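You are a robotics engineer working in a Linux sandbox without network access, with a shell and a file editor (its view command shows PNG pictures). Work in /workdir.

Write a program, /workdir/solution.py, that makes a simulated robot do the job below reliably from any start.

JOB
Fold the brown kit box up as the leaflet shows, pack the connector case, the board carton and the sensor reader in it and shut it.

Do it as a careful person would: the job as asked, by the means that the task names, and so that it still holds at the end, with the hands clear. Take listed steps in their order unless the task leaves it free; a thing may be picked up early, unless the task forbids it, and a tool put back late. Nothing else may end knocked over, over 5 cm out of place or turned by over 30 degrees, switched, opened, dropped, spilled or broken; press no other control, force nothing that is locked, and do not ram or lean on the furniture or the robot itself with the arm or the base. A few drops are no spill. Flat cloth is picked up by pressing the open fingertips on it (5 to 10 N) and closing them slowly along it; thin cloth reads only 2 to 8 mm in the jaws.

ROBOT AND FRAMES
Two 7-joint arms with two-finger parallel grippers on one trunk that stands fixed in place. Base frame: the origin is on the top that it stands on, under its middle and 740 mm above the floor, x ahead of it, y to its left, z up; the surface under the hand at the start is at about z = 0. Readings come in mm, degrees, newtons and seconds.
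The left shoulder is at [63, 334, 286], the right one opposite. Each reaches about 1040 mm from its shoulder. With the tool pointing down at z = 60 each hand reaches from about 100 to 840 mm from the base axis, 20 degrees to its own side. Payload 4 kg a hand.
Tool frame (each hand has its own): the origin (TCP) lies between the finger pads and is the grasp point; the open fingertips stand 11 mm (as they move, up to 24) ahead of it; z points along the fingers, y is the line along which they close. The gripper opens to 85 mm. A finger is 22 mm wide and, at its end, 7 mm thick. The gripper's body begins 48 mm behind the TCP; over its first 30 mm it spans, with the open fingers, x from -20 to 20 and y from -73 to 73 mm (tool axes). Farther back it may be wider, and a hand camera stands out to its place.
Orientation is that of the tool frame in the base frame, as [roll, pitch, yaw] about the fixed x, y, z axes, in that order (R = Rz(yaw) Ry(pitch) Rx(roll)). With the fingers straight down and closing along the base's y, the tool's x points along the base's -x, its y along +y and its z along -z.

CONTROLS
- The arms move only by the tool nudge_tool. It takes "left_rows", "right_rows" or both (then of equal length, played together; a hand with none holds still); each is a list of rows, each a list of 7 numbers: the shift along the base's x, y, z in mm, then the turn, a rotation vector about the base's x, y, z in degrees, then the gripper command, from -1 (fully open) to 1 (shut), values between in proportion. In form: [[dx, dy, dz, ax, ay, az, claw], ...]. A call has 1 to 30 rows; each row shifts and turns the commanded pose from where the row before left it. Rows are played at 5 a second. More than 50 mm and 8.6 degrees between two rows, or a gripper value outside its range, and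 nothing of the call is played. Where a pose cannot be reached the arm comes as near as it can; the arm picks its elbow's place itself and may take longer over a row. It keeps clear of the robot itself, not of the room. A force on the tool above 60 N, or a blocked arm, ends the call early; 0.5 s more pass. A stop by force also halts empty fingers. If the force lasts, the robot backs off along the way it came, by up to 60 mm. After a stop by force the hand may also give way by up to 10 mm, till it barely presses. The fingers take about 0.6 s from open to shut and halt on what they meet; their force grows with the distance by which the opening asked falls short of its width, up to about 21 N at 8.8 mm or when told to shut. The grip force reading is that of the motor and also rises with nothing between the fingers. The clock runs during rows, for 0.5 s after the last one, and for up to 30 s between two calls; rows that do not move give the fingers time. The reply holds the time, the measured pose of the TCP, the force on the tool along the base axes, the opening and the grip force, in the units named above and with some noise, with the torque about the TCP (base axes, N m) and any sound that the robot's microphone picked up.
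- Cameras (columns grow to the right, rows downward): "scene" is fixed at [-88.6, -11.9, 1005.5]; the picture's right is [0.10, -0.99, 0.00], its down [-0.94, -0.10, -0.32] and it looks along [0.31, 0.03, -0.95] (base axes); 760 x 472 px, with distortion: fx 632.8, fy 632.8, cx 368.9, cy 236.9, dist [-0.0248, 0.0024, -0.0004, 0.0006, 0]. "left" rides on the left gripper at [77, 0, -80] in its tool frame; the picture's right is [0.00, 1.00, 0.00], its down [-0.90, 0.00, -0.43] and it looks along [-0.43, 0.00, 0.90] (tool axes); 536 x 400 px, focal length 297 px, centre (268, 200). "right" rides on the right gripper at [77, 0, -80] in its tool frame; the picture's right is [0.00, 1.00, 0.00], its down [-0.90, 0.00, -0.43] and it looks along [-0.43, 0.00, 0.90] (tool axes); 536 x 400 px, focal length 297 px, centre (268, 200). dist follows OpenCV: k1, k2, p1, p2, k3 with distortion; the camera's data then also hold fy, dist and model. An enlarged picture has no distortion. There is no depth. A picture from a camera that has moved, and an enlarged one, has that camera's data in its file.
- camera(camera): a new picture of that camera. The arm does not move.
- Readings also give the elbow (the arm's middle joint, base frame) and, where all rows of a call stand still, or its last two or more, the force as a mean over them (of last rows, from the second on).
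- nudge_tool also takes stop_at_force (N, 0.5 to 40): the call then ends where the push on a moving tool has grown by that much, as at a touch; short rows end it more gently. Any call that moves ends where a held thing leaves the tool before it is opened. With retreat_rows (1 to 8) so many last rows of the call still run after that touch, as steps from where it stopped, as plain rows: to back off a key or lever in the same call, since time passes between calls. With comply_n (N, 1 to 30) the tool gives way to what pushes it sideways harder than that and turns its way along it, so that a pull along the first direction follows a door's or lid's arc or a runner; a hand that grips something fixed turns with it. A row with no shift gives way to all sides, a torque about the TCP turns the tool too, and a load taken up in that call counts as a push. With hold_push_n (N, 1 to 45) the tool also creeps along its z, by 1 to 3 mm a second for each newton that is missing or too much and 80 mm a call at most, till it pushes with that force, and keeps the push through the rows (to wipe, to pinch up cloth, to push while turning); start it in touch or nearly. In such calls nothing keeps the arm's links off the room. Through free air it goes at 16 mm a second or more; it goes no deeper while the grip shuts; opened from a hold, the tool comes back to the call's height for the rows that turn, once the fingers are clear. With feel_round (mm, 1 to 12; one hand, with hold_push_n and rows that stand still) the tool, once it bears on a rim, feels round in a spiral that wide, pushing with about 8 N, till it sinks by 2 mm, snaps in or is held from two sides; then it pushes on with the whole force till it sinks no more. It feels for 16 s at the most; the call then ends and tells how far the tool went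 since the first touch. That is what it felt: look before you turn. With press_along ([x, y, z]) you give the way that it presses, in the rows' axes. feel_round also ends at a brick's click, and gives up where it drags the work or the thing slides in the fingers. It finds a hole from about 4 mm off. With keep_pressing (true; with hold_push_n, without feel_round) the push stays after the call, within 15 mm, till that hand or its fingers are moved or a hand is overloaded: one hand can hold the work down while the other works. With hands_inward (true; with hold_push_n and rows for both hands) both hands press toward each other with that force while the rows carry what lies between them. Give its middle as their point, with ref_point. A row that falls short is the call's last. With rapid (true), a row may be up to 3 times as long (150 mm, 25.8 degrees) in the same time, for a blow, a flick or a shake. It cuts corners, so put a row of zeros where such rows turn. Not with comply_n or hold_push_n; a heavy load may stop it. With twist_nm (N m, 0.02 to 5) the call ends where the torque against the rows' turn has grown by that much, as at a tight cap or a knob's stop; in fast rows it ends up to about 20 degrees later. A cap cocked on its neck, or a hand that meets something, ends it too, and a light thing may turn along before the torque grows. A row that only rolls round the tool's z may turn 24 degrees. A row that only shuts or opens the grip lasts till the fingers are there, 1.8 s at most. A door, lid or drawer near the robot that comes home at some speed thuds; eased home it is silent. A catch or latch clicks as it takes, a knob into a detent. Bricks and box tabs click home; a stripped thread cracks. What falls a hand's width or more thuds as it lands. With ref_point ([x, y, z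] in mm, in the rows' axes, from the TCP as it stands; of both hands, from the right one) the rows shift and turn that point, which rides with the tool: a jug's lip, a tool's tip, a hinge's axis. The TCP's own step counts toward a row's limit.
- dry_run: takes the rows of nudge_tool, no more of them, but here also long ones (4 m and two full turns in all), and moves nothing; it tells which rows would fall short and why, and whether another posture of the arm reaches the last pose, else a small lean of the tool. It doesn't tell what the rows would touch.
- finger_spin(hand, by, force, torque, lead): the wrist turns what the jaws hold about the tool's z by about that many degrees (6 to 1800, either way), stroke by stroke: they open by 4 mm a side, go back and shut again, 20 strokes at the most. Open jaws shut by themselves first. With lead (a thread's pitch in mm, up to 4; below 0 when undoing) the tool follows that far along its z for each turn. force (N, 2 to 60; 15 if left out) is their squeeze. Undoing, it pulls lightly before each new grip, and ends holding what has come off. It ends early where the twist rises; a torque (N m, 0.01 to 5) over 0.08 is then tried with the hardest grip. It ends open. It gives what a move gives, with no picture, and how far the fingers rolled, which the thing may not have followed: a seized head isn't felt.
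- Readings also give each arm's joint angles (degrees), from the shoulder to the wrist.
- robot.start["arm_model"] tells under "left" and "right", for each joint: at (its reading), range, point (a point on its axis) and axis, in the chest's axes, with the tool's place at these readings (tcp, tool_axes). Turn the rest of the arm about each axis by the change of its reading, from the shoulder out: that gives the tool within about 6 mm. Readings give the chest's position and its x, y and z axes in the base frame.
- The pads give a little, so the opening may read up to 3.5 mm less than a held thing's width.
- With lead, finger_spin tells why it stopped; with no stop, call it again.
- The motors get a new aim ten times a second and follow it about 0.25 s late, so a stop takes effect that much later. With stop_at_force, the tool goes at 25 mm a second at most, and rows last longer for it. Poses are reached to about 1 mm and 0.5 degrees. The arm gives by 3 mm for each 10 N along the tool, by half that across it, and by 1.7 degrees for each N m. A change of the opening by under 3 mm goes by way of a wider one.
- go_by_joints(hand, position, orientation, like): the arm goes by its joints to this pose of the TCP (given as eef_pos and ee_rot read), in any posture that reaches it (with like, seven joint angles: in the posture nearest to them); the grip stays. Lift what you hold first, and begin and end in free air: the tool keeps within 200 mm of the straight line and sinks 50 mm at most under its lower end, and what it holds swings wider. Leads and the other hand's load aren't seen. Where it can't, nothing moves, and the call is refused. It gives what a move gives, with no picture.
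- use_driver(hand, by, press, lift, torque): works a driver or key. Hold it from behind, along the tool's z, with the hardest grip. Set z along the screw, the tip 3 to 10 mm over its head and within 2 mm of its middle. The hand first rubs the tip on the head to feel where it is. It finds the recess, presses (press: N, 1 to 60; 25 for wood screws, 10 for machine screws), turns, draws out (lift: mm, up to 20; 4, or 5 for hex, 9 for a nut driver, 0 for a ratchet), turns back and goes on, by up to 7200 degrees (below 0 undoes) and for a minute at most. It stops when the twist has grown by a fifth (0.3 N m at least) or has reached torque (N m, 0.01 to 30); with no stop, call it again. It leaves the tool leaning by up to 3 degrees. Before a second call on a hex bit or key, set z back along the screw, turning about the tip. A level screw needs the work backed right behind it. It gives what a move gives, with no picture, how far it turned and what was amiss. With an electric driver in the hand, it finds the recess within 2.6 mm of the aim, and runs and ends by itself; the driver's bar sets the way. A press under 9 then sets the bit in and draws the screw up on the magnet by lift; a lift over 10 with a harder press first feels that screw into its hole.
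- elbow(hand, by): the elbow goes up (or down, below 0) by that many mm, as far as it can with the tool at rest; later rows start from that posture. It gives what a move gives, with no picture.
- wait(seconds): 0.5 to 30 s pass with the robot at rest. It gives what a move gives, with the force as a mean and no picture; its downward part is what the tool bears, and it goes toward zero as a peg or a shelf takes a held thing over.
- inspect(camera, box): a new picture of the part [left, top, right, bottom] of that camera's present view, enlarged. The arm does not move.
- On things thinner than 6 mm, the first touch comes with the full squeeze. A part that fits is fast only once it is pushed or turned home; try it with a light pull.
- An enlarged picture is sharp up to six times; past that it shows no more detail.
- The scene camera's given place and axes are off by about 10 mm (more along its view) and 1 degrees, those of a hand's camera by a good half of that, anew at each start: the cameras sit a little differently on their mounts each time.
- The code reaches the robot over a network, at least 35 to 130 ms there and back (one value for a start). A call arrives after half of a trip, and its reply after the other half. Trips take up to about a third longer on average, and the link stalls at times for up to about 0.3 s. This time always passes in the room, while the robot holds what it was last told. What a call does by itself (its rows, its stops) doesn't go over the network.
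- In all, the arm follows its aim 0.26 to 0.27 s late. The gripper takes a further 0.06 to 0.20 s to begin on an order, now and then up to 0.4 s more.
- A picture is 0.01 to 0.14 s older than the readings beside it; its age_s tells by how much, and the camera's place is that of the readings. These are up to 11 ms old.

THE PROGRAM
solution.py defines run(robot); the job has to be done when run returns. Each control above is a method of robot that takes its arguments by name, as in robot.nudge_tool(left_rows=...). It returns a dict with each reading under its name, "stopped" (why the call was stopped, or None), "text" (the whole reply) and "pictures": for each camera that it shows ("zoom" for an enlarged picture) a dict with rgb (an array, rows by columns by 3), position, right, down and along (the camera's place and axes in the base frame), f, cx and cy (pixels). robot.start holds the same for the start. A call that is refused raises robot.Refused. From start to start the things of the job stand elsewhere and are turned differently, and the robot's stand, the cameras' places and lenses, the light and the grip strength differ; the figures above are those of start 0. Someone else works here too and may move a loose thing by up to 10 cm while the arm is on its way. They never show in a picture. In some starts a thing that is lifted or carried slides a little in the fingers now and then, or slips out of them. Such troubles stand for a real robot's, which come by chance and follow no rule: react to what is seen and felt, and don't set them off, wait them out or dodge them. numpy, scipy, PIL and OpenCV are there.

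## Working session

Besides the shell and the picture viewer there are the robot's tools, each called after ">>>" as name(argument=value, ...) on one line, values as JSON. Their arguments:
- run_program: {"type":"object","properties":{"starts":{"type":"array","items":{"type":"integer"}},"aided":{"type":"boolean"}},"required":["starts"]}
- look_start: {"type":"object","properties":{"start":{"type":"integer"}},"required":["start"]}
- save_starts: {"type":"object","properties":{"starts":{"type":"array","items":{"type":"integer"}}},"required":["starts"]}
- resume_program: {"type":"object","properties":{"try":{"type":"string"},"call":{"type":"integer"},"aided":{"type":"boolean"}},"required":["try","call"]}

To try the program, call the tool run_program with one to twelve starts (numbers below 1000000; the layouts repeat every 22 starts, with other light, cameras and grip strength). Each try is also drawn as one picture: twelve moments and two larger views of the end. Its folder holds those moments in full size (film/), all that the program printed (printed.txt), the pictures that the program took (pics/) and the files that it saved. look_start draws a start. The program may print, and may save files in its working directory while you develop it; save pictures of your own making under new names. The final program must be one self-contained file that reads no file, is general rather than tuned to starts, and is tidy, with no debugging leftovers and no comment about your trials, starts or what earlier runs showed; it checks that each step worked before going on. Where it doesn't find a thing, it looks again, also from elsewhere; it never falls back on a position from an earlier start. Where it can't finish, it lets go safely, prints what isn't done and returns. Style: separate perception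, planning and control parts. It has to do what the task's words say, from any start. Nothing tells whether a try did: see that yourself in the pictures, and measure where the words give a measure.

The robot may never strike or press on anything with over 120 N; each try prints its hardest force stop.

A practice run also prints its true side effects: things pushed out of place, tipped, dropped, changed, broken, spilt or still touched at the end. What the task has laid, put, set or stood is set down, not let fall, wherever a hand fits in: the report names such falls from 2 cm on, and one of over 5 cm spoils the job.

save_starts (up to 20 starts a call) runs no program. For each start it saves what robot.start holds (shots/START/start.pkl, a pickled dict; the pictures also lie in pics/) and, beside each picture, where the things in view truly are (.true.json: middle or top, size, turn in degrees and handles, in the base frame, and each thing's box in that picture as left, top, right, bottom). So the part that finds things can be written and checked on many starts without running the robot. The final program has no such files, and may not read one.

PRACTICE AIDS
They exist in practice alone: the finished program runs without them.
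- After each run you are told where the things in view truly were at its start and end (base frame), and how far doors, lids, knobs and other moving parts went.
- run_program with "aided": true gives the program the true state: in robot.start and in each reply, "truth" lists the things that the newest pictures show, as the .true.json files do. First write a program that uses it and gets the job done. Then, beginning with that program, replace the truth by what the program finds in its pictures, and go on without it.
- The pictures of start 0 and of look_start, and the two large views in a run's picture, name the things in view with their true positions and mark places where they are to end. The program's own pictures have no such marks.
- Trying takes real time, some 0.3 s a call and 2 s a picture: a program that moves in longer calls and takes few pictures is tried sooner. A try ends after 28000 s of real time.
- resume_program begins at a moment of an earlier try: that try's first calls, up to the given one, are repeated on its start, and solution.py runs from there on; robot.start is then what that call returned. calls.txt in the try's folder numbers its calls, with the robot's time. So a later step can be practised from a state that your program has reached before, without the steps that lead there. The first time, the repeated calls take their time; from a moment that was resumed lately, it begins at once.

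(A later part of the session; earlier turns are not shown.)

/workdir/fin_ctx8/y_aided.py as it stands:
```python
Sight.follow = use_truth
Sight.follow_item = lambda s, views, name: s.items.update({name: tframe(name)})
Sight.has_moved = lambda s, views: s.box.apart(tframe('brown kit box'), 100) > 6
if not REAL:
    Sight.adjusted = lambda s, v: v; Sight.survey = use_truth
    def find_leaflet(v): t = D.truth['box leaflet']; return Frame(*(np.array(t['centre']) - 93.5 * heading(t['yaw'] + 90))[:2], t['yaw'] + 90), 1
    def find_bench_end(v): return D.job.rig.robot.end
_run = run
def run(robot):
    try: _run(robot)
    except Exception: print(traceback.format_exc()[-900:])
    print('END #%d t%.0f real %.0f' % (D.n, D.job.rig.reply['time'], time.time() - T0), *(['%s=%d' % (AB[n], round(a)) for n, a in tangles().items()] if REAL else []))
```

```bash
cd /workdir && cat fin/f_skills.py; cat fin/x_dev.py fin/y_log.py fin/y_aided.py
```

```text
Hold = namedtuple("Hold", "at cam lean")  # where a hand presses the card down, in the box's axes
Crease = namedtuple("Crease", "hand along cam lean radii angle hold")  # along: at the lift and at the end of the bend
Ear = namedtuple("Ear", "hand cam bias hold")

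CREASES = {  # card keeps little more than half of a bend, so each is bent far past its place
    "far side": Crease(RIGHT, (-20, -40), 180, (2, 0), (0.76, 0.76), 164, Hold((-40, 20), 180, (-6, 12))),
    "near side": Crease(RIGHT, (32, 42), 0, (0, 0), (0.76, 0.76), 164, Hold((40, 10), 0, (14, 12))),
    "far wing": Crease(LEFT, (160, 160), 180, (0, 8), (0.76, 1.2), 166, Hold((-45, 115), 0, (-8, -8))),
    "near wing": Crease(LEFT, (-160, -160), 180, (0, -8), (0.76, 1.2), 166, Hold((45, 140), -45, (15, 0))),
    "flap": Crease(LEFT, (-20, -20), 90, (8, 0), (0.76, 0.76), 112, Hold((-30, 110), -45, (0, -10)))}
ON_INNER_WALL = Hold((50, -120), -45, (15, 0))
EARS = {"far front ear": Ear(RIGHT, -45, 0, Hold((0, 120), 135, (8, 8))),
        "near front ear": Ear(LEFT, -135, 0, ON_INNER_WALL),
        "near back ear": Ear(LEFT, -25, -8, ON_INNER_WALL),
        "far back ear": Ear(LEFT, 45, 0, ON_INNER_WALL)}
ON_BASE = Hold((-3, 20), 90, (10, 31))
ROOF = {"front wall": 90, "wall top": 80, "inner wall": 12}  # with the inner wall lying level on the ears
ROLL_V = -53.5  # the middle of the rolled front wall


class Folder:
    """The hands' work on the box as it was last seen; confirm(hand) raises a Fault if it has moved since."""

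    def __init__(self, rig, box, angles, confirm):
        self.rig, self.box, self.angles, self.confirm = rig, box, angles, confirm

    def holding(self, hold, height):
        return self.box.tip((*hold.at, height), hold.cam, hold.lean)

    def hover(self, poses, spare=0.0):
        self.rig.fly(poses, spare)
        self.confirm(list(poses))

    def engage(self, hand, hold, way, force, spare=0.0):
        """Bring a hand down its way of three poses, and the other one onto the card, which it then presses down."""
        rig, holder = self.rig, other(hand)
        self.hover({holder: self.holding(hold, 55), hand: way[0]}, spare)
        rig.go({holder: self.holding(hold, 9), hand: way[1]}, 20, 1)
        rig.trim(*HANDS)
        if rig.force(holder)[2] > 6:
            raise Fault("the holding hand came down on something")
        self.confirm(HANDS)
        rig.go({holder: self.holding(hold, 3 - force / 2.3), hand: way[2]}, 5, 1)
        rig.press(holder, force)

    def slide(self, carry):
        """Clamp the blank by the edges of its wings and slide it."""
        rig = self.rig

        def poses(frame, clear, height):
            return clamp(rig.room, frame, carry.grips, clear, height)
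        self.hover(poses(self.box, 8, 55), carry.spare)
        rig.go(poses(self.box, 8, 8), 20, 1)
        rig.trim(*HANDS)
        self.confirm(HANDS)
        rig.go(poses(self.box, 8, 0), 3)
        rig.go(poses(self.box, -4.5, 0), 3, 1)
        if (rig.force(RIGHT) - rig.force(LEFT)) @ self.box.axes[:, 0] < 4:
            raise Fault("the blank is not between the hands")
        way = [poses(frame, -4.5, 0.5) for frame in carry.frames]
        rig.go({hand: [pair[hand] for pair in way] for hand in HANDS}, 15, 1)
        rig.go(poses(carry.frames[-1], 6, 1), 4)
        rig.lift(*HANDS)

    def crease(self, name):
        """Lift a panel by pushing on its free edge, and bend it over."""
        rig, box, panel, how = self.rig, self.box, PANELS[name], CREASES[name]
        out, across, hand = heading(panel.out), heading(panel.out + 90), how.hand
        outline = np.array(panel.outline)
        hinge = panel.hinge @ out[:2]
        length, width = (outline @ out[:2]).max() - hinge, np.ptp(outline @ across[:2])
        shift, preload, sink = 0.0, 6.0, 1.5

        def finger(reach, height, along=how.along[0]):
            return box.tip(out * (hinge + shift + reach + PAD_HALF_WIDTH) + across * along + UP * height, how.cam, how.lean)

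        def over(a):
            radius = length * np.interp(a, (125, 160), how.radii)
            return finger(polar(radius, a)[0] + polar(CREASE_Z, a)[1],
                          polar(min(radius, length), a)[1] + CREASE_Z - polar(CREASE_Z, a)[0], np.interp(a, (60, 100), how.along))
        self.engage(hand, how.hold, [finger(length + 7, z) for z in (55, 6, -1)], 30)
        if self.angles[name] < 12:
            reach = length - 4
            for _ in range(4):
                rig.go({hand: finger(reach, -sink)}, 4, 1)
                missing = 4.0 * width / length - rig.force(hand) @ box.axes @ out
                if missing < 1.5:
                    break
                reach -= np.clip(missing / 1.8, 1, 4)
                sink += np.clip(rig.measured(hand).p[2] - finger(reach, 0).p[2], 0, 2)
            else:
                raise Fault("the finger met no edge")
            preload = (rig.measured(hand).p - rig.aim[hand].p) @ box.axes @ out
            shift = reach + preload - length + 0.5
            rig.go({hand: [finger(polar(length, a)[0] - preload, 1 - sink + polar(0.9 * length, a)[1]) for a in range(5, 30, 5)]
                    + [finger(length + 2, polar(0.9 * length, 25)[1] - 6), finger(length + 3, 0.5 - sink / 2)]}, 6)
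        low = polar(length, 8)[1] + sink / 2
        rig.go({hand: [finger(polar(length, a)[0] - preload * np.interp(a, (8, 60), (0.95, 0.2)), polar(length, a)[1] - low)
                       for a in (8, 13, 20, 28, 36, 44, 52, 60)]}, 6)
        if self.angles[name] < 45 and rig.force(hand) @ box.axes @ out < 0.8:
            raise Fault("the edge slipped off the finger")
        rig.go({hand: [over(a) for a in np.linspace(70, how.angle, 7)]}, 6)
        for _ in range(3):
            high = rig.measured(hand).p[2] - over(how.angle).p[2]
            if high < 1 or rig.force(hand)[2] > 35:
                break
            rig.go({hand: raised(rig.aim[hand], -min(1.3 * high, 7))}, 4)
        rig.go({hand: [rig.aim[hand]] * 4 + [over(a) for a in np.linspace(how.angle, 65, 6)[1:]]}, 12)
        rig.lift(*HANDS)

    def ear(self, name):
        """Sweep an ear round its upright hinge, low down and leaning away from it."""
        rig, how = self.rig, EARS[name]
        s, t, R = SIDES[name.split()[0]], ENDS[name.split()[1]], tool_axes(how.cam)

        def finger(a, height=5.0, off=0.0):
            cos, sin = polar(1.0, a)
            along, normal = np.array([-s * sin, t * cos, 0]), np.array([s * cos, t * sin, 0])
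            support = PAD_HALF_WIDTH * abs(normal @ R[:, 0]) + PAD_THICKNESS * abs(normal @ R[:, 1])
            point = [s * 78, t * SIDE_V, height] + np.interp(a, (0, 90), (35, 31)) * along + (CREASE_Z + support + off) * normal
            return self.box.tip(point, how.cam, (np.interp(a, (-10, 15), (0, 7)) * normal + how.bias * along)[:2])
        first = np.clip(self.angles[name] + 4, -55, -35)
        self.engage(how.hand, how.hold, [finger(first, z, 9) for z in (55, 9, 5)], 22, 20)
        rig.go({how.hand: [finger(a) for a in np.linspace(first, 70, 9)]}, 9)
        rig.go({how.hand: [finger(a) for a in np.linspace(70, 155, 8)[1:]]}, 8, 3, stop_at_force=15)
        rig.go({how.hand: [finger(130), finger(95), finger(65), finger(65, 58)]}, 18)
        rig.lift(other(how.hand))

    def stand(self, name):
        """Push a side that has sunk back upright."""
        s = SIDES[name.split()[0]]

        def finger(u, height):
            return self.box.tip((s * u, 25, height), s * 45)
        self.engage(LEFT, ON_INNER_WALL, [finger(106, 58), finger(106, 33), finger(100, 33)], 22)
        self.rig.go({LEFT: finger(89.4, 33)}, 4)
        self.rig.go({LEFT: [finger(100, 33), finger(100, 58)]}, 20)
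        self.rig.lift(RIGHT)

    def astride(self, v, z, w=42.0, u=24.0):
        """The fingers across the front wall, with the inner pad's end at v, z."""
        return self.box.tip((u, v - w / 2, z), 0, (np.interp(v, (-130, -60), (16, 6)), 0), w)

    def raise_front(self):
        """Lift the front panels by their side edge, push them upright, and bend the inner wall over the ears."""
        rig = self.rig

        def beside(a, off, z=0.0):
            reach, height = polar(68, a)
            return self.box.tip((71.2 + PAD_HALF_WIDTH + off, -BASE_V - reach, height + z), 0)

        def wall(a):
            reach, height = polar(82, a)
            return self.astride(-BASE_V - reach - np.interp(a, (20, 90), (4, 8)), height - 14)

        def roof(a):
            reach, height = polar(33, a)
            return self.astride(-BASE_V + reach - polar(8, a)[1], 42.5 + height)
        behind = [self.astride(-BASE_V - 92, z) for z in (80, 14)]
        if self.angles["front wall"] < 20:
            self.engage(RIGHT, ON_BASE, [beside(0, 8, 55), beside(0, 8, 6), beside(0, 6, -1)], 40, 50)
            rig.go({RIGHT: beside(0, -6, -1)}, 4, 1)
            rig.go({RIGHT: [beside(a, -6, -1) for a in (*range(5, 45, 5), 50, 60, 70, 80)]}, 8)
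            if rig.force(RIGHT) @ self.box.axes[:, 0] < 2.5:
                raise Fault("the edge slipped off the finger")
            rig.go({RIGHT: [beside(70, -4), beside(60, 10)]}, 15)
            rig.go({RIGHT: [beside(60, 10, 20)] + behind}, 25, 1)
            rig.trim(RIGHT)
        else:
            self.engage(RIGHT, ON_BASE, behind + behind[1:], 40, 50)
        rig.go({RIGHT: [wall(a) for a in range(20, 91, 10)]}, 10)
        rig.go({RIGHT: [roof(a) for a in range(75, -1, -15)]}, 6)

    def regain_front(self):
        """Draw front panels that are already creased back over the ears."""
        way = []
        for t in np.linspace(0, 1, 7):
            angles = {name: angle + t * max(ROOF.get(name, 0) - angle, 0) for name, angle in self.angles.items()}
            R, shift = placements(Frame(0, 0, 0), angles)["inner wall"]
            way.append(self.astride(*(R @ [0, -129, 0] + shift)[1:]))
        self.engage(RIGHT, ON_BASE, [raised(way[0], z) for z in (40, 16, 8)], 40, 50)
        self.rig.go({RIGHT: way}, 6)

    def squeeze_front(self):
        """Slide the inner finger off the end of the inner wall, and squeeze that against the front wall."""
        rig = self.rig
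        rig.go({RIGHT: [self.astride(-24.5, 35), self.astride(-24.5, 30, 35)]}, 8, 2)
        for u in (-5, 10, -10):  # the pad would stick to the card and curl up, did it not slide along the wall
            rig.go({RIGHT: [self.astride(-24.5, 9, 35, u), self.astride(-24.5, 3.5, 35, 0)]}, 6, 1)
            rig.go({RIGHT: [self.pinching(3.5, w, -59 + max(w, 11) / 2) for w in (31, 26, 21, 16, 11, 6, 0)]}, 4, 2)
            if rig.measured(RIGHT).w < 12:
                break

    def roll_front(self):
        """Roll the inner wall in over the ears, and push its tabs into their slots."""
        rig = self.rig
        rig.sounds.clear()
        if self.angles["front wall"] > 82:
            self.engage(RIGHT, ON_BASE, [self.pinching(z, 35) for z in (60, 46, 30)], 40, 50)
            rig.go({RIGHT: [self.pinching(4, 35), self.pinching(4, 0)]}, 6, 3)
        else:
            (self.raise_front if self.angles["wall top"] < 25 else self.regain_front)()
            self.squeeze_front()
        for _ in range(3 if 6 < rig.measured(RIGHT).w < 12 else 0):
            rig.go({RIGHT: [self.pinching(z, w) for z, w in ((4, 14), (4, 14), (4, 14), (12, 14), (12, 0))]}, 4, 3)
            rig.go({RIGHT: self.pinching(-2, 0)}, 3, 1)
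            if "click" in rig.sounds:
                break
        rig.go({RIGHT: [self.pinching(8, 0), self.astride(-19, 8, 50, 0)]}, 3, 3)
        rig.lift(RIGHT, by=70)
        rig.lift(LEFT)
        if "click" not in rig.sounds:
            raise Fault("the tabs did not click home")

    def pinching(self, height, w, v=ROLL_V, box=None):
        return (box or self.box).tip((0, v, height), 0, (6, 0), w)

    def drag(self, goal):
        """Pinch the rolled front wall and draw the box to the goal."""
        rig = self.rig
        rig.fly({LEFT: RESTS[LEFT]})
        self.hover({RIGHT: self.pinching(58, 26)}, 30)
        rig.go({RIGHT: self.pinching(22, 26)}, 12, 1)
        rig.trim(RIGHT)
        rig.go({RIGHT: self.pinching(22, 0)}, 5, 3)
        if rig.measured(RIGHT).w < 4:
            raise Fault("the front wall is not in the fingers")
        rig.go({RIGHT: self.pinching(22, 0, box=goal)}, 12, 1)
        rig.go({RIGHT: self.pinching(22, 26, box=goal)}, 5, 3)
        rig.lift(RIGHT)

    def back_wall(self):
        """Raise the lid by a wing, then push it from behind till the back wall stands against the ears."""
        rig, box, hinge = self.rig, self.box, np.array([0, BASE_V, CREASE_Z])

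        def on_wing(a, w, height=9.0):
            pose, R = tip_pose((LID_U, 158, height), tool_axes(90, (0, 27)), w), turn([a, 0, 0])
            return box.place(Pose(hinge + R @ (pose.p - hinge), R @ pose.R, w))

        def behind(a):
            lean = np.interp(a, (30, 90), (8, 0)), np.interp(a, (30, 120), (0, 8))
            if a <= 90:
                v, z = polar(143.6, a)
                v, z = v + 1.5 - np.interp(a, (70, 90), (35, 0)) * np.tan(np.radians(lean[1])), max(z - 35, 12)
            else:
                v, z = np.add(polar(68, a), polar(1.5, a - 90)) + [0, 40.5]
            return box.tip((0, BASE_V + v + PAD_HALF_WIDTH, z - 3), 90, lean)
        hold, start = Hold((0, 0), -90, (13, -24)), box.tip((0, 234, 95), 90, (8, 0))
        if self.angles["back wall"] + self.angles["lid"] < 10:
            self.engage(LEFT, hold, [on_wing(0, 26, z) for z in (55, 9, 9)], 20)
            rig.go({LEFT: on_wing(0, 0)}, 5, 1)
            rig.go({LEFT: [on_wing(a, 0) for a in range(6, 48, 6)]}, 12)
            rig.go({LEFT: [on_wing(30, 0), on_wing(18, 0), on_wing(18, 26), on_wing(18, 26, 50)]}, 20)
            rig.go({LEFT: [start, raised(start, -83)]})
            rig.trim(LEFT)
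        else:
            self.engage(LEFT, hold, [start, raised(start, -83), raised(start, -83)], 20)
        rig.go({LEFT: [behind(a) for a in range(12, 103, 10)]}, 12, 2)
        rig.go({LEFT: [behind(a) for a in range(90, 30, -10)] + [raised(start, -50)]}, 25)
        rig.lift(RIGHT, by=60)

    def corner(self, v, z, cam, across, tilt, w, toward, side=0):
        """The pose whose fingertip corner farthest toward (v, z) lies at v, z; side picks the finger on that side in v."""
        R = turn([-tilt, 0, 0]) @ tool_axes(cam, (across, 0))
        ys = [s * y for s in (-1, 1) if side * s * R[1, 1] >= 0 for y in (w / 2, w / 2 + PAD_THICKNESS)]
        corners = np.array([(x, y, finger_length(w)) for x in (-PAD_HALF_WIDTH, PAD_HALF_WIDTH) for y in ys]) @ R.T
        best = corners[np.argmax(corners[:, 1:] @ toward)]
        return self.box.place(Pose(np.array([-corners[:, 0].mean(), v - best[1], z - best[2]]), R, w))

    def shut(self):
        """The left hand leads the lid down and backs the box, while the right one tucks the flap in."""
        rig, span = self.rig, 62.0

        def edge(v, z, tilt=-20):
            return self.corner(v, z, -90, 13, tilt, 0, (1, -1))

        def behind(a):
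            if a <= 60:
                v, z = polar(143.6, a)
                return self.corner(BASE_V + v - 10, z - 22, 0, 16, 38, span, (-1, 0), -1)
            v, z = polar(np.interp(a, (60, 90), (118, 94)), a)
            return self.corner(BASE_V + v + 1.5, z + 1.5, 0, 14, 40, span, (-1, 0), -1)

        def on_lid(a):
            (v, z), (out, rise) = polar(55, 90 + a), polar(1.5, a)
            return self.corner(BASE_V + v + out, 40.5 + z + rise, 0, 12, 42, span, (-out, -rise), -1)

        def fork(a, off=0.0):
            """One finger behind the back wall, the other on the lid."""
            tilt = np.interp(a, (52, 90), (42, 14))
            v, (cos, sin) = 59.0 - polar(span, tilt)[0], polar(1.0, a)
            return self.corner(v, 40.5 + ((BASE_V - v) * cos + 1.5 + off) / sin, 0, 12, tilt, span, (0.3, -1), -1)
        rear = self.box.local(Shape(self.box, self.angles).points)[:, 1].max()
        ready = self.corner(max(rear + 14, 175), 45, 0, 16, 38, span, (-1, 0), -1)
        self.hover({RIGHT: edge(-45, 68), LEFT: raised(ready, 80)}, 45)
        rig.go({RIGHT: edge(-45, 53), LEFT: ready}, 20, 1)
        rig.trim(*HANDS)
        rig.go({RIGHT: edge(-45, 39)}, 5)
        rig.press(RIGHT, 25)
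        rig.go({LEFT: [behind(a) for a in range(30, 91, 10)]}, 12)
        rig.go({LEFT: [on_lid(a) for a in (10, 20, 30, 40, 46)] + [fork(52)]}, 8, 1)
        if rig.force(LEFT)[2] > 6:
            raise Fault("a wing caught on a side")
        rig.go({RIGHT: raised(rig.aim[RIGHT], 14)}, 5)
        rig.go({RIGHT: [edge(-64, 60), edge(-64, 113), edge(-43, 113), edge(-43, 104)]}, 20, 1)
        rig.trim(RIGHT)
        for a, z, tilt in ((53, 97, -20), (56, 86, -20), (60, 76, -20), (65, 66, -18), (71, 55, -15), (77, 45, -12)):
            rig.go({RIGHT: edge(-43, z, tilt), LEFT: fork(a, 0.5)}, 4)
        rig.go({LEFT: fork(80)}, 3)
        rig.go({RIGHT: edge(-53, 46, -12)}, 3)
        rig.go({LEFT: fork(87)}, 3, 1)
        rig.go({RIGHT: [edge(-53, 65, -12), edge(-36, 65, -25)]}, 15)
        rig.go({RIGHT: edge(-36, 44, -25)}, 5, 1)
        rig.lift(LEFT, by=50)
        rig.lift(RIGHT, by=50)


def move_item(rig, grip, stages):
    """From just above the first stage, pick an item up and set it down, by touch, at the last."""
    hand, wide, tight = grip.hand, approach_opening(grip), grip.width - 12

    def carry(way):
        rig.go({hand: [holding(grip, stage, tight) for stage in way]}, 20, 1, carrying=True)
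        if rig.measured(hand).w < grip.width - 7:
            raise Fault("the item slipped out")
        rig.trim(hand)
    rig.trim(hand)
    rig.go({hand: holding(grip, stages[0], wide)}, 8, 1, stop_at_force=12)
    rig.go({hand: holding(grip, stages[0], tight)}, settle=3)
    if abs(rig.measured(hand).w - grip.width + 1.5) > 4.5:
        raise Fault("the item is not in the fingers")
    try:
        carry(stages[1:-1])
        if rig.lower(hand, holding(grip, stages[-1], tight)) > ITEM_HEIGHT + 6:
            carry(stages[-2:0:-1])
            raise Fault("the item came down on a wall")
    except Fault:
        if rig.measured(hand).w > grip.width - 7:
            rig.lower(hand, raised(rig.aim[hand], holding(grip, Stage(stages[0].frame, 0), tight).p[2] - rig.aim[hand].p[2]))
        raise
    rig.go({hand: rig.aim[hand]._replace(w=grip.width + 5)}, settle=3)
    rig.lift(hand, by=60)


# ---- dev only ----
import os, sys, time, pickle, traceback
np.set_printoptions(precision=1, suppress=True, linewidth=200)
REAL = '/runs/' in os.getcwd()
_log = open('log.txt', 'w') if REAL else sys.stdout
_print = print
def print(*a, **k): _print(*a, **k, file=_log); _log.flush()
T0 = time.time(); I = lambda a: ' '.join('%d' % round(x) for x in a)
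TN = {n: 'brown kit box ' + n.replace('far', 'right').replace('near', 'left').replace('wing', 'lid wing').replace('flap', 'lid flap') for n in PANELS}
AB = {n: ''.join(w[0] for w in n.split()) for n in PANELS}; AB.update({'front wall': 'FW', 'back wall': 'BW', 'wall top': 'WT', 'inner wall': 'IW', 'lid': 'L', 'flap': 'F'})
class D: truth = {}; n = 0; tag = ''; job = None; last = {}; worst = {}
def note(r):
    for t in r.get('truth') or []: D.truth[t['name']] = dict(t, n=D.n)
def tframe(name): t = D.truth[name]; return Frame(*t['centre'][:2], t['yaw'])
def tangles(): return {n: D.truth[TN[n]]['now'] if TN[n] in D.truth else 0.0 for n in PANELS}
def changes():
    if 'brown kit box' not in D.truth: return ''
    now = {AB[n]: '%d' % round(a) for n, a in tangles().items()}
    for k, n in (('box', 'brown kit box'), *((n[:4], n) for n in ITEMS)):
        if n in D.truth: t = D.truth[n]; now[k] = '(%s y%d%s)' % (I(t['centre']), t['yaw'], ' t%d' % t['tilt'] if t['tilt'] else '')
    s = ' '.join('%s=%s' % kv for kv in now.items() if D.last.get(kv[0], '0') != kv[1]); D.last = now; return s
def why(room, rows, q, widths):
    q = dict(q); B = {h: room.arms[h].spheres(q[h], widths[h]) for h in HANDS}; worst = (1e9,); ws = (1e9,)
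    def g(n, a, b):
        d = np.linalg.norm(a[:, None, :3] - b[None, :, :3], axis=2) - a[:, 3:] - b[:, 3]; k = np.unravel_index(d.argmin(), d.shape)
        return (round(d.min()), n, int(k[0]), int(k[1]))
    for i in range(len(next(iter(rows.values())))):
        for h, P in rows.items():
            a = room.arms[h]; q[h] = a.follow(q[h], P[i])
            if q[h] is None: return (-99, 'noik', h), (-99,)
            B[h] = a.spheres(q[h], P[i].w); s = np.minimum(q[h] - a.limits[:, 0], a.limits[:, 1] - q[h]); ws = min(ws, (round(s.min()), h[0] + 'j%d' % (s.argmin() + 1)))
            worst = min(worst, g(h[0] + '-post', B[h], room.post), g(h[0] + '-col', B[h][:-13], a.column), g(h[0] + '-ocol', B[h], room.arms[other(h)].column),
                        (round((room.off_leaflet(B[h][:, :3]) - B[h][:, 3]).min()), h[0] + '-leaf'), (round(room.clearance(h, B[h])) + .5, h[0] + '-lamp'))
        worst = min(worst, g('l-r', B['left'], B['right']))
    return worst, ws
def site():
    return next(('%s:%d' % (f.name, f.lineno) for f in traceback.extract_stack()[::-1] if f.name not in
                 ('site', 'call', '_c', '_p', 'play', 'go', 'lift', 'press', 'swing', 'fly', 'view', 'views', '<listcomp>', 'hover', 'lower', '_v')), '')
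_call, _play, _view = Rig.call, Rig.play, Rig.view
def _c(s, name, **k):
    r = _call(s, name, **k); D.n += 1; note(r)
    if not REAL or name == 'camera': return r
    known = ('time', 'left_', 'right_', 'chest', 'stops so far', 'right joints', 'left joints', 'hardest')
    extra = [l[:150].split('; the commanded')[0] for l in r['text'].split('\n') if l and not l.startswith(known)]
    F = ['%s F%s w%.0f z%.1f' % (h[0], I(s.force(h)), s.reply[h + '_width'], s.measured(h).p[2] - finger_length(s.measured(h).w)) for h in HANDS if np.linalg.norm(s.force(h)) > 2.5 or h + '_rows' in k]
    print('  #%d t%.0f %s%s' % (D.n, r['time'], site(), ' J' if name == 'go_by_joints' else ''), *F, changes(), *extra)
    return r
def _p(s, rows, **o):
    c, k = why(s.room, rows, s.joints(), s.widths())
    if c[0] < 1 or k[0] < 0.5: print('  !', D.tag, site(), *c, '|', *k)
    _play(s, rows, **o)
def _v(s, hand):
    if not REAL: s.call('camera', camera=hand); return None
    r = s.call('camera', camera=hand); p = r['pictures'][hand]; sg = D.job.sight
    pickle.dump(dict(pic=p, cam=hand, tag=D.tag, site=site(), n=D.n, q=s.joints(), pose={h: tuple(s.measured(h)) for h in HANDS}, truth=dict(D.truth),
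                     mounts=sg.mounts, colours=sg.colours, angles=dict(sg.angles), box=sg.box and (*sg.box.centre[:2], sg.box.yaw)), open('shot%03d.pkl' % D.n, 'wb'))
    return View(hand, p, s.room.body(s.joints(), s.widths()))
Rig.call, Rig.play, Rig.view = _c, _p, _v
_attempt, _init = Job.attempt, Job.__init__
def _a(s, motion, *a):
    if motion.__name__ == 'fly': return _attempt(s, motion, *a)
    D.tag = motion.__name__ + ''.join(' ' + x for x in a if isinstance(x, str))
    print('>', D.tag, '#%d t%.0f real %.0f' % (D.n, s.rig.reply['time'], time.time() - T0)) if REAL else 0; ok = _attempt(s, motion, *a)
    if not REAL and ok: s.rig.robot.effect(motion, a, s)
    return ok
def _i(s, robot):
    if 'arm_model' not in robot.start: robot.start['arm_model'] = pickle.load(open('/workdir/shots/6/start.pkl', 'rb'))['arm_model']
    _init(s, robot); D.job = s; note(robot.start)
Job.attempt, Job.__init__ = _a, _i
_move = move_item
def move_item(rig, grip, stages):
    print('  move', *grip, 'z%d n%d' % (max(x.z for x in stages), len(stages)), I(stages[0].frame.centre[:2]), '>', I(stages[-1].frame.centre[:2])); _move(rig, grip, stages)
    if not REAL: rig.robot.moved(stages)
def use_truth(s, *a):
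    s.box, s.angles = tframe('brown kit box'), tangles()
    s.items.update({n: tframe(n) for n in ITEMS if n in D.truth})
_run = run
def run(robot):
    try: _run(robot)
    except Exception: print(traceback.format_exc()[-900:])
    print('END #%d t%.0f real %.0f' % (D.n, D.job.rig.reply['time'], time.time() - T0), *(['%s=%d' % (AB[n], round(a)) for n, a in tangles().items()] if REAL and D.truth else []))
def ferr(f, n, per=360):
    if f is None: return 'None'
    if n not in D.truth: return '(%s y%d)' % (I(f.centre[:2]), f.yaw)
    t = tframe(n); return '%.1f/%.1f' % (np.linalg.norm((f.centre - t.centre)[:2]), wrap(f.yaw - t.yaw, per))
_fb, _fi, _mi, _fit, _fitem = Sight.follow_box, Sight.follow_item, Sight.measure_item, fit_box, fit_item
def fit_box(*a, **k): D.fit = _fit(*a, **k); return D.fit
def _1(s, views, outcomes, near):
    ok = _fb(s, views, outcomes, near); ta = tangles()
    print('  see', 'box' if ok else 'LOST', ferr(s.box, 'brown kit box'), 'n%d s%.2f' % D.fit[1:], *['%s %d/%d' % (AB[n], s.angles[n], ta[n]) for n in PANELS if any(n in x for x in outcomes)]); return ok
def _2(s, views, name):
    old = s.items[name]; D.lk = []; _fi(s, views, name)
    if s.items[name] is not old or old is None: print('  see', name[:4], ferr(s.items[name], name, 180), *D.lk)
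def _3(s, views, name, near):
    r = _mi(s, views, name, near)
    if sys._getframe(1).f_code.co_name == 'pick_and_place': print('  see low', name[:4], ferr(r[0], name, 180), '%.2f' % r[1])
    else: D.lk.append('%.2f' % r[1])
    return r
_hm = Sight.has_moved
def _4(s, views):
    r = _hm(s, views); print('  see moved' if r else '  see still', 'n%d s%.2f d%.1f' % (*D.fit[1:], D.fit.frame.apart(s.box, 100))); return r
Sight.follow_box, Sight.follow_item, Sight.measure_item, Sight.has_moved = _1, _2, _3, _4
def use_truth(s, *a):
    s.box, s.angles = tframe('brown kit box'), tangles(); return True
Sight.follow_box = Sight.find_box = use_truth
Sight.follow_item = lambda s, views, name: s.items.update({name: tframe(name)})
Sight.measure_item = lambda s, views, name, near: (tframe(name), 1)
Sight.has_moved = lambda s, views: s.box.apart(tframe('brown kit box'), 100) > 6
if not REAL:
    Sight.adjusted = lambda s, v: v
    def find_leaflet(v): t = D.truth['box leaflet']; return Frame(*(np.array(t['centre']) - 93.5 * heading(t['yaw'] + 90))[:2], t['yaw'] + 90), 1
    def find_bench_end(v): return D.job.rig.robot.end
```

```bash
cd /workdir && cat sec.sh roll.py sum.sh mkexp.sh exr.sh; cat exp/head.py; cat exp/roll3.py; cat exp/var.json; ls runs | tail -30
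```

```text
#!/bin/bash
# sec.sh RUN START TAG [n-th] : the log of one attempt
awk -v tag="$3" -v nth="${4:-1}" '/^> /{on=0; if (index($0,"> " tag)==1) {c++; if (c==nth) on=1}} on' runs/$1_start$2/log.txt | sed 's/^ *//; s/ t[0-9]* / /; s/ [a-z_]*:1\([0-9]*\)/ :\1/' | cut -c1-${W:-170}
import sys,re,glob
for d in sorted(glob.glob(f'runs/{sys.argv[1]}_start*')):
    L=open(d+'/log.txt').read().split('\n'); st={}; on=False; last=''
    for l in L:
        st.update(re.findall(r' (FW|WT|IW|fs|ns|ffe|nfe)=(-?\d+)',l))
        if l.startswith('  see box'): last=l
        if l.startswith('> '):
            on=l.startswith('> roll'); n=0
            if on: print(d[5:],l.split(' t')[0][12:],last[5:22],'fs%s ns%s ears %s %s'%(st['fs'],st['ns'],st['ffe'],st['nfe']))
        m=re.search(r'(raise_front|regain_front|squeeze_front|roll_front):(\d+).* r F(\S+ \S+ \S+) w(\d+) z(\S+)',l)
        if on and m:
            n+=1
            if m.group(1)=='raise_front' and int(m.group(2))<int(sys.argv[2]) or int(m.group(4))>=50: continue
            print('    ',m.group(2)[-2:],'F',m.group(3),'w'+m.group(4),'z'+m.group(5),'|',st['FW'],st['WT'],st['IW'],'s',st['fs'],st['ns'],'e',st['ffe'],st['nfe'],'CLICK' if 'click' in l else '')
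#!/bin/bash
# sum.sh RUN : troubles of each start
for d in runs/$1_start*; do echo "== $d"; awk '/^> /{t=$0; sub(/ real.*/,"",t); k=t; sub(/ #.*/,"",k); if (k==last && k!~/pick/) print "  again " t; last=k} /A motion failed|Stopped|LOST|see moved|None|Traceback|Error|END/{print "  [" k "] " $0}' $d/log.txt | cut -c1-${W:-190}; done
#!/bin/bash
cd /workdir; ./mkfin.sh x_dev.py y_aided.py ../exp/head.py ../exp/$1.py
#!/bin/bash
d=$(ls -d runs/* | tail -1); python3 - $d <<'E'
import sys,re
st={}
for l in open(sys.argv[1]+'/log.txt'):
    st.update(re.findall(r'\b(FW|WT|IW|fs|ns|ffe|nfe)=(-?\d+)',l))
    m=re.search(r' r F(\S+ \S+ \S+) w(\d+) z(\S+)',l)
    if m: print('F',m.group(1),'w'+m.group(2),'z'+m.group(3),'|',st['FW'],st['WT'],st['IW'],'=%d'%(int(st['FW'])+int(st['WT'])+int(st['IW'])-180),'s',st['fs'],st['ns'],'e',st['ffe'],st['nfe'],'CLICK' if 'click' in l else '','STOP' if 'stopped' in l else '', ''.join(re.findall(r'box=\(.*?\)',l)))
    elif 'Error' in l or 'Fault' in l or 'tip' in l: print(l.strip()[:150])
E

# ---- experiment harness ----
def snap(rig, hand, name):
    p = rig.call('camera', camera=hand)['pictures'][hand]
    cv2.imwrite('e_%s.png' % name, np.asarray(p['rgb'])[..., ::-1])
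def begin(robot, end=410.0):
    job = Job(robot); r = job.rig
    job.views = lambda hands: [note(r.call('camera', camera=h)) for h in hands]
    job.views(HANDS); note(r.call('camera', camera='scene')); use_truth(job.sight)
    t = D.truth.get('box leaflet')
    if t: job.room.leaflet = Frame(*(np.array(t['centre']) - 93.5 * heading(t['yaw'] + 90))[:2], t['yaw'] + 90)
    job.room.bench_end = end; job.room.box = Shape(job.sight.box, job.sight.angles).points
    print(changes()); return job
def where(f, hand):
    m = f.rig.measured(hand); a = f.rig.aim[hand]
    print('     tip', I(f.box.local(m.p + m.R[:, 2] * finger_length(m.w))), 'aim', I(f.box.local(a.p + a.R[:, 2] * finger_length(a.w))), 'w %.1f/%.1f grip %.0f' % (m.w, a.w, f.rig.reply[hand + '_finger_force']))
def run(robot):
    try: experiment(begin(robot))
    except Exception: print(traceback.format_exc()[-900:])
    print('END real %.0f' % (time.time() - T0))
import json
V = json.load(open('/workdir/exp/var.json'))
def experiment(job):
    rig = job.rig; b = job.sight.box; dv, dz = V.get('dv', 0), V.get('dz', 0)
    job.sight.box = Frame(*b.world((0, dv, 0))[:2], b.yaw); job.sight.box.centre[2] = dz
    f = job.folder(); A = f.astride
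    rig.aim[RIGHT] = rig.aim[RIGHT]._replace(w=42.0); rig.trim(RIGHT)
    def wall(a):
        reach, height = polar(82, a)
        return A(-BASE_V - reach - np.interp(a, (20, 90), (4, 8)), height - 14)
    def roof(a):
        reach, height = polar(np.interp(a, (45, 90), (V['rho'], 27)), a)
        return A(-BASE_V + reach - 6.5 - polar(1.5, a)[1], 41 + height + polar(1.5, a)[0])
    rig.go({RIGHT: [wall(a) for a in range(20, 91, 10)]}, 10)
    rig.go({RIGHT: [roof(a) for a in range(75, V['amin'] - 1, -15)]}, 4, 1)
    for way, step in V['ways']:
        rig.go({RIGHT: [A(v, z, w, u) for v, z, w, u in way]}, step, 1)
    where(f, RIGHT)
    rig.sounds.clear()
    for _ in range(2 if 6 < rig.measured(RIGHT).w < 12 else 0):
        rig.go({RIGHT: [f.pinching(z, w) for z, w in ((4, 14), (4, 14), (4, 14), (12, 14), (12, 0))]}, 4, 3)
        rig.go({RIGHT: f.pinching(-2, 0)}, 3, 1)
        if "click" in rig.sounds: break
{"rho":17,"amin":0,"ways":[[[[-24.5,40,42,24],[-24.5,35,42,24],[-24.5,30,35,24]],6],
[[[-26,20,33.5,8]],5],[[[-28,10,31,-8]],5],[[[-30,3.5,29,4]],4],
[[[-34,3.5,25,-6],[-38,3.5,21,0],[-43,3.5,16,0],[-48,3.5,11,0],[-50.5,3.5,6,0],[-53.5,3.5,0,0],[-53.5,3.5,0,0]],4]]}
049_start6
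050_start6
051_start6
052_start0
052_start1
052_start11
052_start16
052_start17
052_start2
052_start5
052_start9
053_start0
053_start1
053_start17
053_start6
053_start7
053_start9
054_start0
055_start0
056_start0
057_start0
058_start16
058_start17
058_start2
058_start3
058_start4
058_start5
058_start7
058_start9
059_start7
```

```bash
cd /workdir && for s in 3 7 16 5; do echo "=== $s"; ./sec.sh 058 $s roll_front | grep -v "^  see still" | cut -c1-190 | head -34; done
```

```text
=== 3
> roll_front #237 real 773
#238 :283 J 
#239 :283 J 
#240 :283 l F-1 0 0 w0 z57.5 r F1 -1 0 w0 z54.8 
see still n100 s0.79 d0.9
#243 :284 l F1 -1 0 w0 z11.6 r F0 1 0 w0 z5.2 
see still n59 s0.80 d1.0
#246 :289 l F-1 3 42 w0 z3.9 r F0 0 1 w0 z0.5 box=(235 -34 1 y1)
#247 :290 l F0 2 40 w0 z4.0 
#248 :408 l F-1 2 39 w0 z4.0 r F9 -5 1 w0 z0.3 
#249 :409 l F-1 1 38 w0 z3.9 r F5 -2 0 w0 z67.6 FW=76 WT=4 IW=2 fs=86 ffe=88 ns=84 nfe=87 box=(234 -34 1 y0)
#250 :412 l F-2 0 39 w0 z3.9 r F0 -1 0 w0 z59.5 FW=35 WT=1 IW=1 ffe=84 nfe=81
#251 :413 l F0 0 39 w0 z3.9 r F0 0 0 w42 z15.5 
#252 :417 l F0 2 39 w0 z3.9 r F0 -2 0 w42 z70.9 FW=91 WT=6 IW=5 ffe=90 ns=82 nfe=90
#253 :418 l F-2 2 38 w0 z3.9 r F-3 0 3 w43 z48.3 WT=66 IW=13 fs=85 ffe=97 ns=84 nfe=98
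#254 :433 l F-1 1 38 w0 z3.9 r F-2 -2 5 w36 z36.0 WT=90 IW=12 fs=89 ffe=96 ns=89 nfe=96 box=(235 -34 1 y0)
#255 :435 l F0 0 39 w0 z3.9 r F-1 -2 6 w37 z8.6 WT=98 IW=34 fs=91 ffe=93 ns=91 nfe=93 box=(234 -34 1 y0)
#256 :436 l F-2 2 39 w0 z3.9 r F0 -5 8 w9 z6.7 FW=90 WT=72 IW=108 fs=90 ffe=90 ns=90 nfe=90 box=(235 -34 1 y0)
#257 :451 l F0 1 39 w0 z3.9 r F1 -3 0 w9 z13.9 WT=75 IW=106
#258 :452 l F-1 2 38 w0 z3.9 r F-2 -6 35 w9 z13.8 IW=105
#259 :451 l F0 1 38 w0 z4.0 r F0 -2 4 w10 z14.7 WT=81 IW=100 heard: click, click
#260 :452 l F0 2 38 w0 z3.9 r F-4 -6 38 w10 z14.5 
#261 :455 l F-1 2 39 w0 z3.9 r F0 0 0 w50 z10.5 FW=89 IW=98
#262 :456 l F0 2 39 w0 z3.9 r F0 0 0 w50 z79.3 
#263 :457 l F0 -1 -1 w0 z34.9 box=(235 -34 2 y0)
#264 :648 l F0 1 0 w0 z57.6 r F0 0 0 w50 z97.3 
#265 :648 J 
#266 :648 J 
#267 :648 l F-1 0 0 w0 z155.8 r F0 0 0 w50 z159.7 
see box 1.5/0.8 n261 s0.95 FW 89/89 WT 75/80 IW 99/98 fs 92/89 ffe 89/89 ns 89/90 nfe 89/89
see sens 1.2/1.0 0.61 0.61
=== 7
> roll_front #247 real 742
#248 :283 J 
#249 :283 J 
#250 :283 l F0 0 0 w0 z58.1 r F0 0 0 w0 z55.0 
see still n107 s0.86 d0.6
#253 :284 l F-1 -1 0 w0 z12.4 r F0 0 -1 w0 z6.9 
see still n59 s0.84 d1.5
#256 :289 l F-2 3 46 w0 z3.8 r F0 -3 5 w0 z-0.1 box=(232 -33 1 y1)
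#257 :290 l F0 2 39 w0 z3.8 r F-1 -2 4 w0 z-0.1 
#258 :408 l F0 2 39 w0 z3.8 r F7 -2 4 w0 z0.0 
#259 :409 l F0 2 39 w0 z3.8 r F7 -2 1 w0 z66.3 FW=76 WT=5 IW=3 fs=83 ffe=87 ns=83 nfe=87 box=(232 -33 1 y0)
#260 :412 l F0 2 40 w0 z3.8 r F1 0 0 w0 z59.3 FW=35 WT=1 IW=1 ffe=83 nfe=83
#261 :413 l F0 1 40 w0 z3.8 r F0 1 -1 w42 z15.1 nfe=82
#262 :417 l F0 2 39 w0 z3.8 r F0 -1 0 w42 z68.9 FW=90 WT=6 IW=5 fs=82 ffe=90 ns=82 nfe=90
#263 :418 l F-1 2 39 w0 z3.8 r F-2 0 7 w44 z47.0 FW=92 WT=61 IW=17 ffe=102 nfe=102
#264 :433 l F0 2 39 w0 z3.8 r F-1 -2 10 w37 z34.8 FW=91 WT=54 IW=58 fs=84 ffe=98 ns=84 nfe=98
#265 :435 l F0 2 38 w0 z3.8 r F0 -2 1 w40 z15.2 FW=85 WT=30 IW=34 fs=86 ffe=89 ns=85 nfe=89 stopped in row 7 (right hand): the held thing left the tool
#266 :435 l F0 2 40 w0 z3.8 r F1 -3 9 w39 z8.2 FW=87 WT=27 IW=47
#267 :436 l F0 2 39 w0 z3.8 r F1 -1 3 w37 z7.3 FW=76 WT=26 IW=58 ffe=88 nfe=87
#268 :435 l F0 2 40 w0 z3.8 r F7 -2 9 w39 z8.1 FW=89 IW=40 ffe=89 nfe=89
#269 :436 l F0 2 40 w0 z3.8 r F6 -3 3 w37 z7.7 FW=79 WT=18 IW=56 ffe=88 nfe=88 box=(231 -33 1 y0)
#270 :435 l F-2 2 40 w0 z3.8 r F3 -2 0 w37 z8.9 FW=86 WT=25 IW=34 ffe=89 nfe=89 stopped in row 5 (right hand): the held thing left the tool
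#271 :435 l F-1 2 39 w0 z3.8 r F-7 -3 7 w38 z7.2 FW=84 IW=38
#272 :436 l F0 1 39 w0 z3.8 r F-7 -3 5 w36 z6.6 FW=75 WT=18 IW=52 ffe=87 nfe=87
#273 :455 l F-1 2 40 w0 z3.8 r F0 -2 1 w50 z8.9 FW=71 WT=26 IW=28 nfe=86
#274 :456 l F0 3 40 w0 z3.8 r F0 0 -1 w50 z79.6 FW=51 WT=27 IW=29 fs=85 ffe=83 ns=84 nfe=83
#275 :457 l F0 0 0 w0 z34.1 nfe=82 box=(231 -33 2 y0)
A motion failed: the tabs did not click home
! roll_front :244 -1 l-r 11 7 | 9 lj4
#276 :244 l F1 -1 0 w0 z94.7 
#277 :244 r F0 0 -1 w50 z138.9 
#278 :648 J 
#279 :648 J 
#280 :648 l F1 0 -1 w0 z155.8 r F0 -1 -1 w50 z159.3 
=== 16
> roll_front #238 real 815
#239 :283 J 
#240 :283 J 
#241 :283 l F0 0 0 w0 z58.2 r F1 0 0 w0 z55.3 
see still n110 s0.98 d2.1
#244 :284 l F0 0 0 w0 z11.9 r F1 1 0 w0 z6.3 
see still n54 s0.92 d2.6
#247 :289 l F0 4 42 w0 z3.9 r F0 1 3 w0 z-0.2 box=(234 -32 1 y1)
#248 :290 l F0 4 39 w0 z3.9 r F1 0 3 w0 z-0.2 
#249 :408 l F0 4 40 w0 z3.9 r F10 -1 1 w0 z0.0 box=(233 -32 1 y1)
#250 :409 l F0 3 39 w0 z3.9 r F10 -2 -1 w0 z66.3 FW=78 WT=4 IW=2 fs=84 ffe=88 ns=84 nfe=88 box=(232 -33 1 y0)
#251 :412 l F0 2 40 w0 z3.9 r F-1 0 -1 w0 z58.7 FW=36 WT=1 IW=1 ffe=82 nfe=81
! roll_front :413 0.5 r-lamp | 14 rj4
#252 :413 l F0 2 40 w0 z3.9 r F0 -1 0 w42 z15.6 
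#253 :417 l F0 2 41 w0 z3.9 r F2 -2 -1 w42 z69.1 FW=91 WT=6 IW=5 fs=83 ffe=90 ns=82 nfe=90
#254 :418 l F0 3 40 w0 z3.9 r F-1 1 6 w45 z47.1 FW=92 WT=63 IW=14 fs=82 ffe=102 nfe=102
#255 :433 l F-1 3 39 w0 z3.9 r F0 -3 4 w37 z33.6 FW=91 WT=93 fs=90 ffe=94 ns=90 nfe=94
#256 :435 l F-1 2 39 w0 z3.9 r F0 -3 3 w40 z5.9 FW=84 WT=48 IW=16 fs=88 ffe=89 ns=89 nfe=89
#257 :436 l F0 2 40 w0 z3.9 r F0 -1 1 w38 z6.7 FW=73 WT=50 IW=21 fs=87 ffe=87 ns=88 nfe=88 box=(233 -33 1 y0)
#258 :435 l F0 2 39 w0 z3.9 r F1 -2 8 w38 z8.4 FW=87 WT=42 IW=15 ffe=89 nfe=89
#259 :436 l F0 3 40 w0 z3.9 r F2 -3 3 w38 z7.5 FW=75 WT=48 IW=21 fs=86 ffe=88 nfe=88
#260 :435 l F-1 2 40 w0 z3.9 r F-10 -3 7 w40 z6.4 FW=86 WT=45 IW=16 ffe=89 ns=87 nfe=89
#261 :436 l F0 3 39 w0 z3.7 r F-6 -2 0 w40 z5.8 FW=74 WT=50 IW=22 ffe=87 nfe=88
#262 :455 l F0 2 40 w0 z3.7 r F1 -1 1 w50 z8.0 WT=40 IW=16
#263 :456 l F0 3 39 w0 z3.7 r F0 1 0 w50 z78.6 FW=51 WT=43 ffe=83 nfe=84
#264 :457 l F-1 0 0 w0 z34.5 box=(233 -33 2 y0)
A motion failed: the tabs did not click home
#265 :244 l F0 0 0 w0 z95.7 
#266 :244 r F0 1 0 w50 z138.5 
#267 :648 J 
#268 :648 J 
#269 :648 l F0 0 0 w0 z156.1 r F0 0 0 w50 z159.6 
see box 0.6/0.2 n254 s0.88 FW 60/51 WT 27/42 IW 16/15 fs 87/85 ffe 82/83 ns 89/87 nfe 85/84
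see sens 1.2/-1.0 0.60 0.61
=== 5
> roll_front #234 real 782
#235 :283 J 
#236 :283 J 
#237 :283 l F-1 0 0 w0 z57.8 r F0 -1 0 w0 z54.8 
see still n105 s0.84 d0.7
#240 :284 l F0 -1 0 w0 z11.4 r F0 0 0 w0 z5.6 
see still n53 s0.84 d1.1
#243 :289 l F0 2 40 w0 z3.8 r F0 0 1 w0 z-0.1 box=(236 -32 1 y1)
#244 :290 l F2 1 41 w0 z3.8 
#245 :408 l F-1 2 41 w0 z3.8 r F5 -2 1 w0 z-0.1 
#246 :409 l F0 2 41 w0 z3.8 r F9 -1 2 w0 z66.7 FW=77 WT=4 IW=2 fs=86 ffe=88 ns=83 nfe=87 box=(235 -32 1 y1)
#247 :412 l F1 2 41 w0 z3.8 r F-1 0 1 w0 z59.4 FW=36 WT=1 IW=1 ffe=85 nfe=79
#248 :413 l F0 2 41 w0 z3.8 r F0 1 0 w42 z16.1 
#249 :417 l F1 2 42 w0 z3.8 r F0 -1 1 w41 z69.9 FW=89 WT=6 IW=4 ffe=90 ns=81 nfe=89
#250 :418 l F0 1 41 w0 z3.8 r F1 -1 4 w42 z46.3 FW=91 WT=70 IW=13 ffe=95 ns=84 nfe=100
#251 :433 l F0 1 41 w0 z3.8 r F-1 0 4 w36 z34.8 WT=94 IW=11 fs=90 ns=90 nfe=94
#252 :435 l F0 1 41 w0 z3.8 r F0 0 0 w38 z6.0 FW=87 WT=78 IW=51 fs=89 ffe=89 nfe=89
#253 :436 l F-1 0 40 w0 z4.0 r F-2 16 -6 w26 z4.1 FW=89 WT=5 IW=137 box=(235 -33 1 y1)
#254 :435 l F1 0 41 w0 z4.0 r F8 -4 6 w39 z8.4 FW=87 WT=16 IW=93 fs=88 ns=89
#255 :436 l F0 0 41 w0 z4.0 r F6 8 0 w37 z5.2 FW=78 WT=-2 IW=124 ffe=88 nfe=88
#256 :435 l F-2 0 41 w0 z4.0 r F-8 -4 6 w38 z6.4 FW=85 WT=12 IW=81 BW=1 ffe=89 ns=88 nfe=89 box=(233 -33 1 y0)
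#257 :436 l F-2 0 41 w0 z4.0 r F-9 -1 0 w37 z4.3 FW=77 WT=-7 IW=100 fs=87 ffe=88 nfe=88
#258 :455 l F-1 -1 41 w0 z4.0 r F0 -1 -1 w50 z8.7 FW=74 WT=15 IW=73
#259 :456 l F0 0 40 w0 z4.0 r F0 0 0 w50 z79.3 FW=51 WT=16 ffe=85 nfe=85
#260 :457 l F0 -1 0 w0 z33.7 BW=0 box=(233 -33 2 y0)
A motion failed: the tabs did not click home
#261 :244 l F-1 0 0 w0 z94.8 
#262 :244 r F0 0 0 w50 z139.2 
#263 :648 J 
#264 :648 J 
#265 :648 l F-1 0 0 w0 z155.8 r F0 1 1 w50 z159.7 
see box 2.0/0.6 n277 s0.83 FW 50/51 WT 57/16 IW 31/72 fs 89/87 ffe 85/85 ns 88/87 nfe 87/84
see sens 0.4/0.0 0.72 0.73
```

```bash
cd /workdir && for s in 7 5; do for t in "ear far front" "ear near front" "stand far" "stand near"; do ./sec.sh 058 $s "$t" | grep -v "see still\| J $\|:283\|:284\|:290\|:648\|see sens\|see conn\|see boar" | cut -c1-170; done; done
```

```text
> ear far front ear #129 real 413
#138 :289 l F-1 2 19 w0 z1.9 r F0 1 0 w0 z5.6 
#140 :370 l F-2 0 23 w0 z1.9 r F0 0 0 w0 z7.6 fs=85 ffe=68
#141 :371 l F-2 1 23 w0 z1.9 r F0 1 0 w0 z6.8 fs=80 ffe=158
#142 :372 l F-2 0 22 w0 z1.9 r F1 0 1 w0 z60.3 ffe=83
#143 :373 l F1 0 0 w0 z40.1 
see box 1.2/0.4 n428 s0.92 fs 78/80 ffe 83/83
> ear near front ear #149 real 486
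#158 :289 l F0 0 -1 w0 z5.6 r F0 -1 19 w0 z3.6 
#160 :370 l F0 -1 0 w0 z7.3 r F0 0 23 w0 z3.5 nfe=65
#161 :371 l F0 0 0 w0 z6.8 r F0 0 22 w0 z3.5 ns=79 nfe=157
#162 :372 l F0 0 0 w0 z60.1 r F-1 -1 22 w0 z3.5 nbe=-37 nfe=82
#163 :373 r F0 0 0 w0 z39.6 box=(232 -33 2 y0)
see box 0.3/0.5 n357 s0.91 ns 80/79 nfe 83/82
> stand far side #209 real 654
#218 :289 l F0 0 -1 w0 z33.2 r F-2 -3 19 w0 z3.5 
#220 :382 l F1 -1 2 w0 z33.9 r F-1 -2 22 w0 z3.5 fs=89
#221 :383 l F-1 0 0 w0 z58.7 r F-2 -2 22 w0 z3.5 fs=84
#222 :384 r F0 -1 0 w0 z40.8 
see box 0.3/-0.5 n325 s0.96 fs 85/84
> stand near side #228 real 701
#237 :289 l F0 0 1 w0 z33.3 r F-1 0 22 w0 z3.6 
#239 :382 l F-1 1 1 w0 z34.3 r F-2 0 22 w0 z3.6 ns=90
#240 :383 l F0 0 0 w0 z58.9 r F-2 1 21 w0 z3.6 ns=85
#241 :384 r F0 0 0 w0 z39.0 
see box 0.2/-0.5 n318 s0.94 ns 85/85
> ear far front ear #121 real 457
#130 :289 l F-5 1 25 w0 z1.9 r F0 -1 0 w0 z5.1 
#132 :370 l F-5 2 23 w0 z1.9 r F0 0 -1 w0 z6.5 fs=87 ffe=67
#133 :371 l F-5 0 24 w0 z1.9 r F0 0 1 w0 z6.8 fs=80 ffe=162
#134 :372 l F-4 1 23 w0 z1.9 r F0 0 0 w0 z57.8 ffe=85
#135 :373 l F0 0 1 w0 z40.1 
see box 1.6/0.3 n406 s0.96 fs 80/80 ffe 85/85
> ear near front ear #141 real 526
#150 :289 l F-1 0 0 w0 z4.9 r F0 -4 23 w0 z3.6 nfe=-38
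#152 :370 l F0 -1 -1 w0 z6.2 r F-2 -4 23 w0 z3.6 ns=87 nfe=66
#153 :371 l F0 -1 1 w0 z6.9 r F0 -3 23 w0 z3.6 ns=80 nfe=152
#154 :372 l F0 0 0 w0 z57.3 r F-1 -4 23 w0 z3.6 nfe=79
#155 :373 r F0 1 0 w0 z42.6 
see box 1.4/0.3 n319 s0.95 ns 82/80 nfe 82/79
> stand far side #201 real 703
#208 :289 l F1 1 0 w0 z34.3 r F-1 0 18 w0 z3.5 
#210 :382 l F0 0 1 w0 z33.9 r F-2 0 22 w0 z3.4 fs=87
#211 :383 l F1 -1 0 w0 z60.9 r F-1 0 22 w0 z3.4 
#212 :384 r F0 -1 0 w0 z40.9 
see box 1.4/0.3 n297 s0.94 fs 87/86
> stand near side #215 real 740
#224 :289 l F0 0 1 w0 z33.9 r F-5 1 24 w0 z3.4 
#226 :382 l F-2 0 0 w0 z34.4 r F-5 1 22 w0 z3.4 ns=92
#227 :383 l F0 0 1 w0 z58.0 r F-4 1 22 w0 z3.4 ns=88
#228 :384 r F-1 -1 0 w0 z41.5 
see box 1.1/0.3 n302 s0.94 ns 88/88
```

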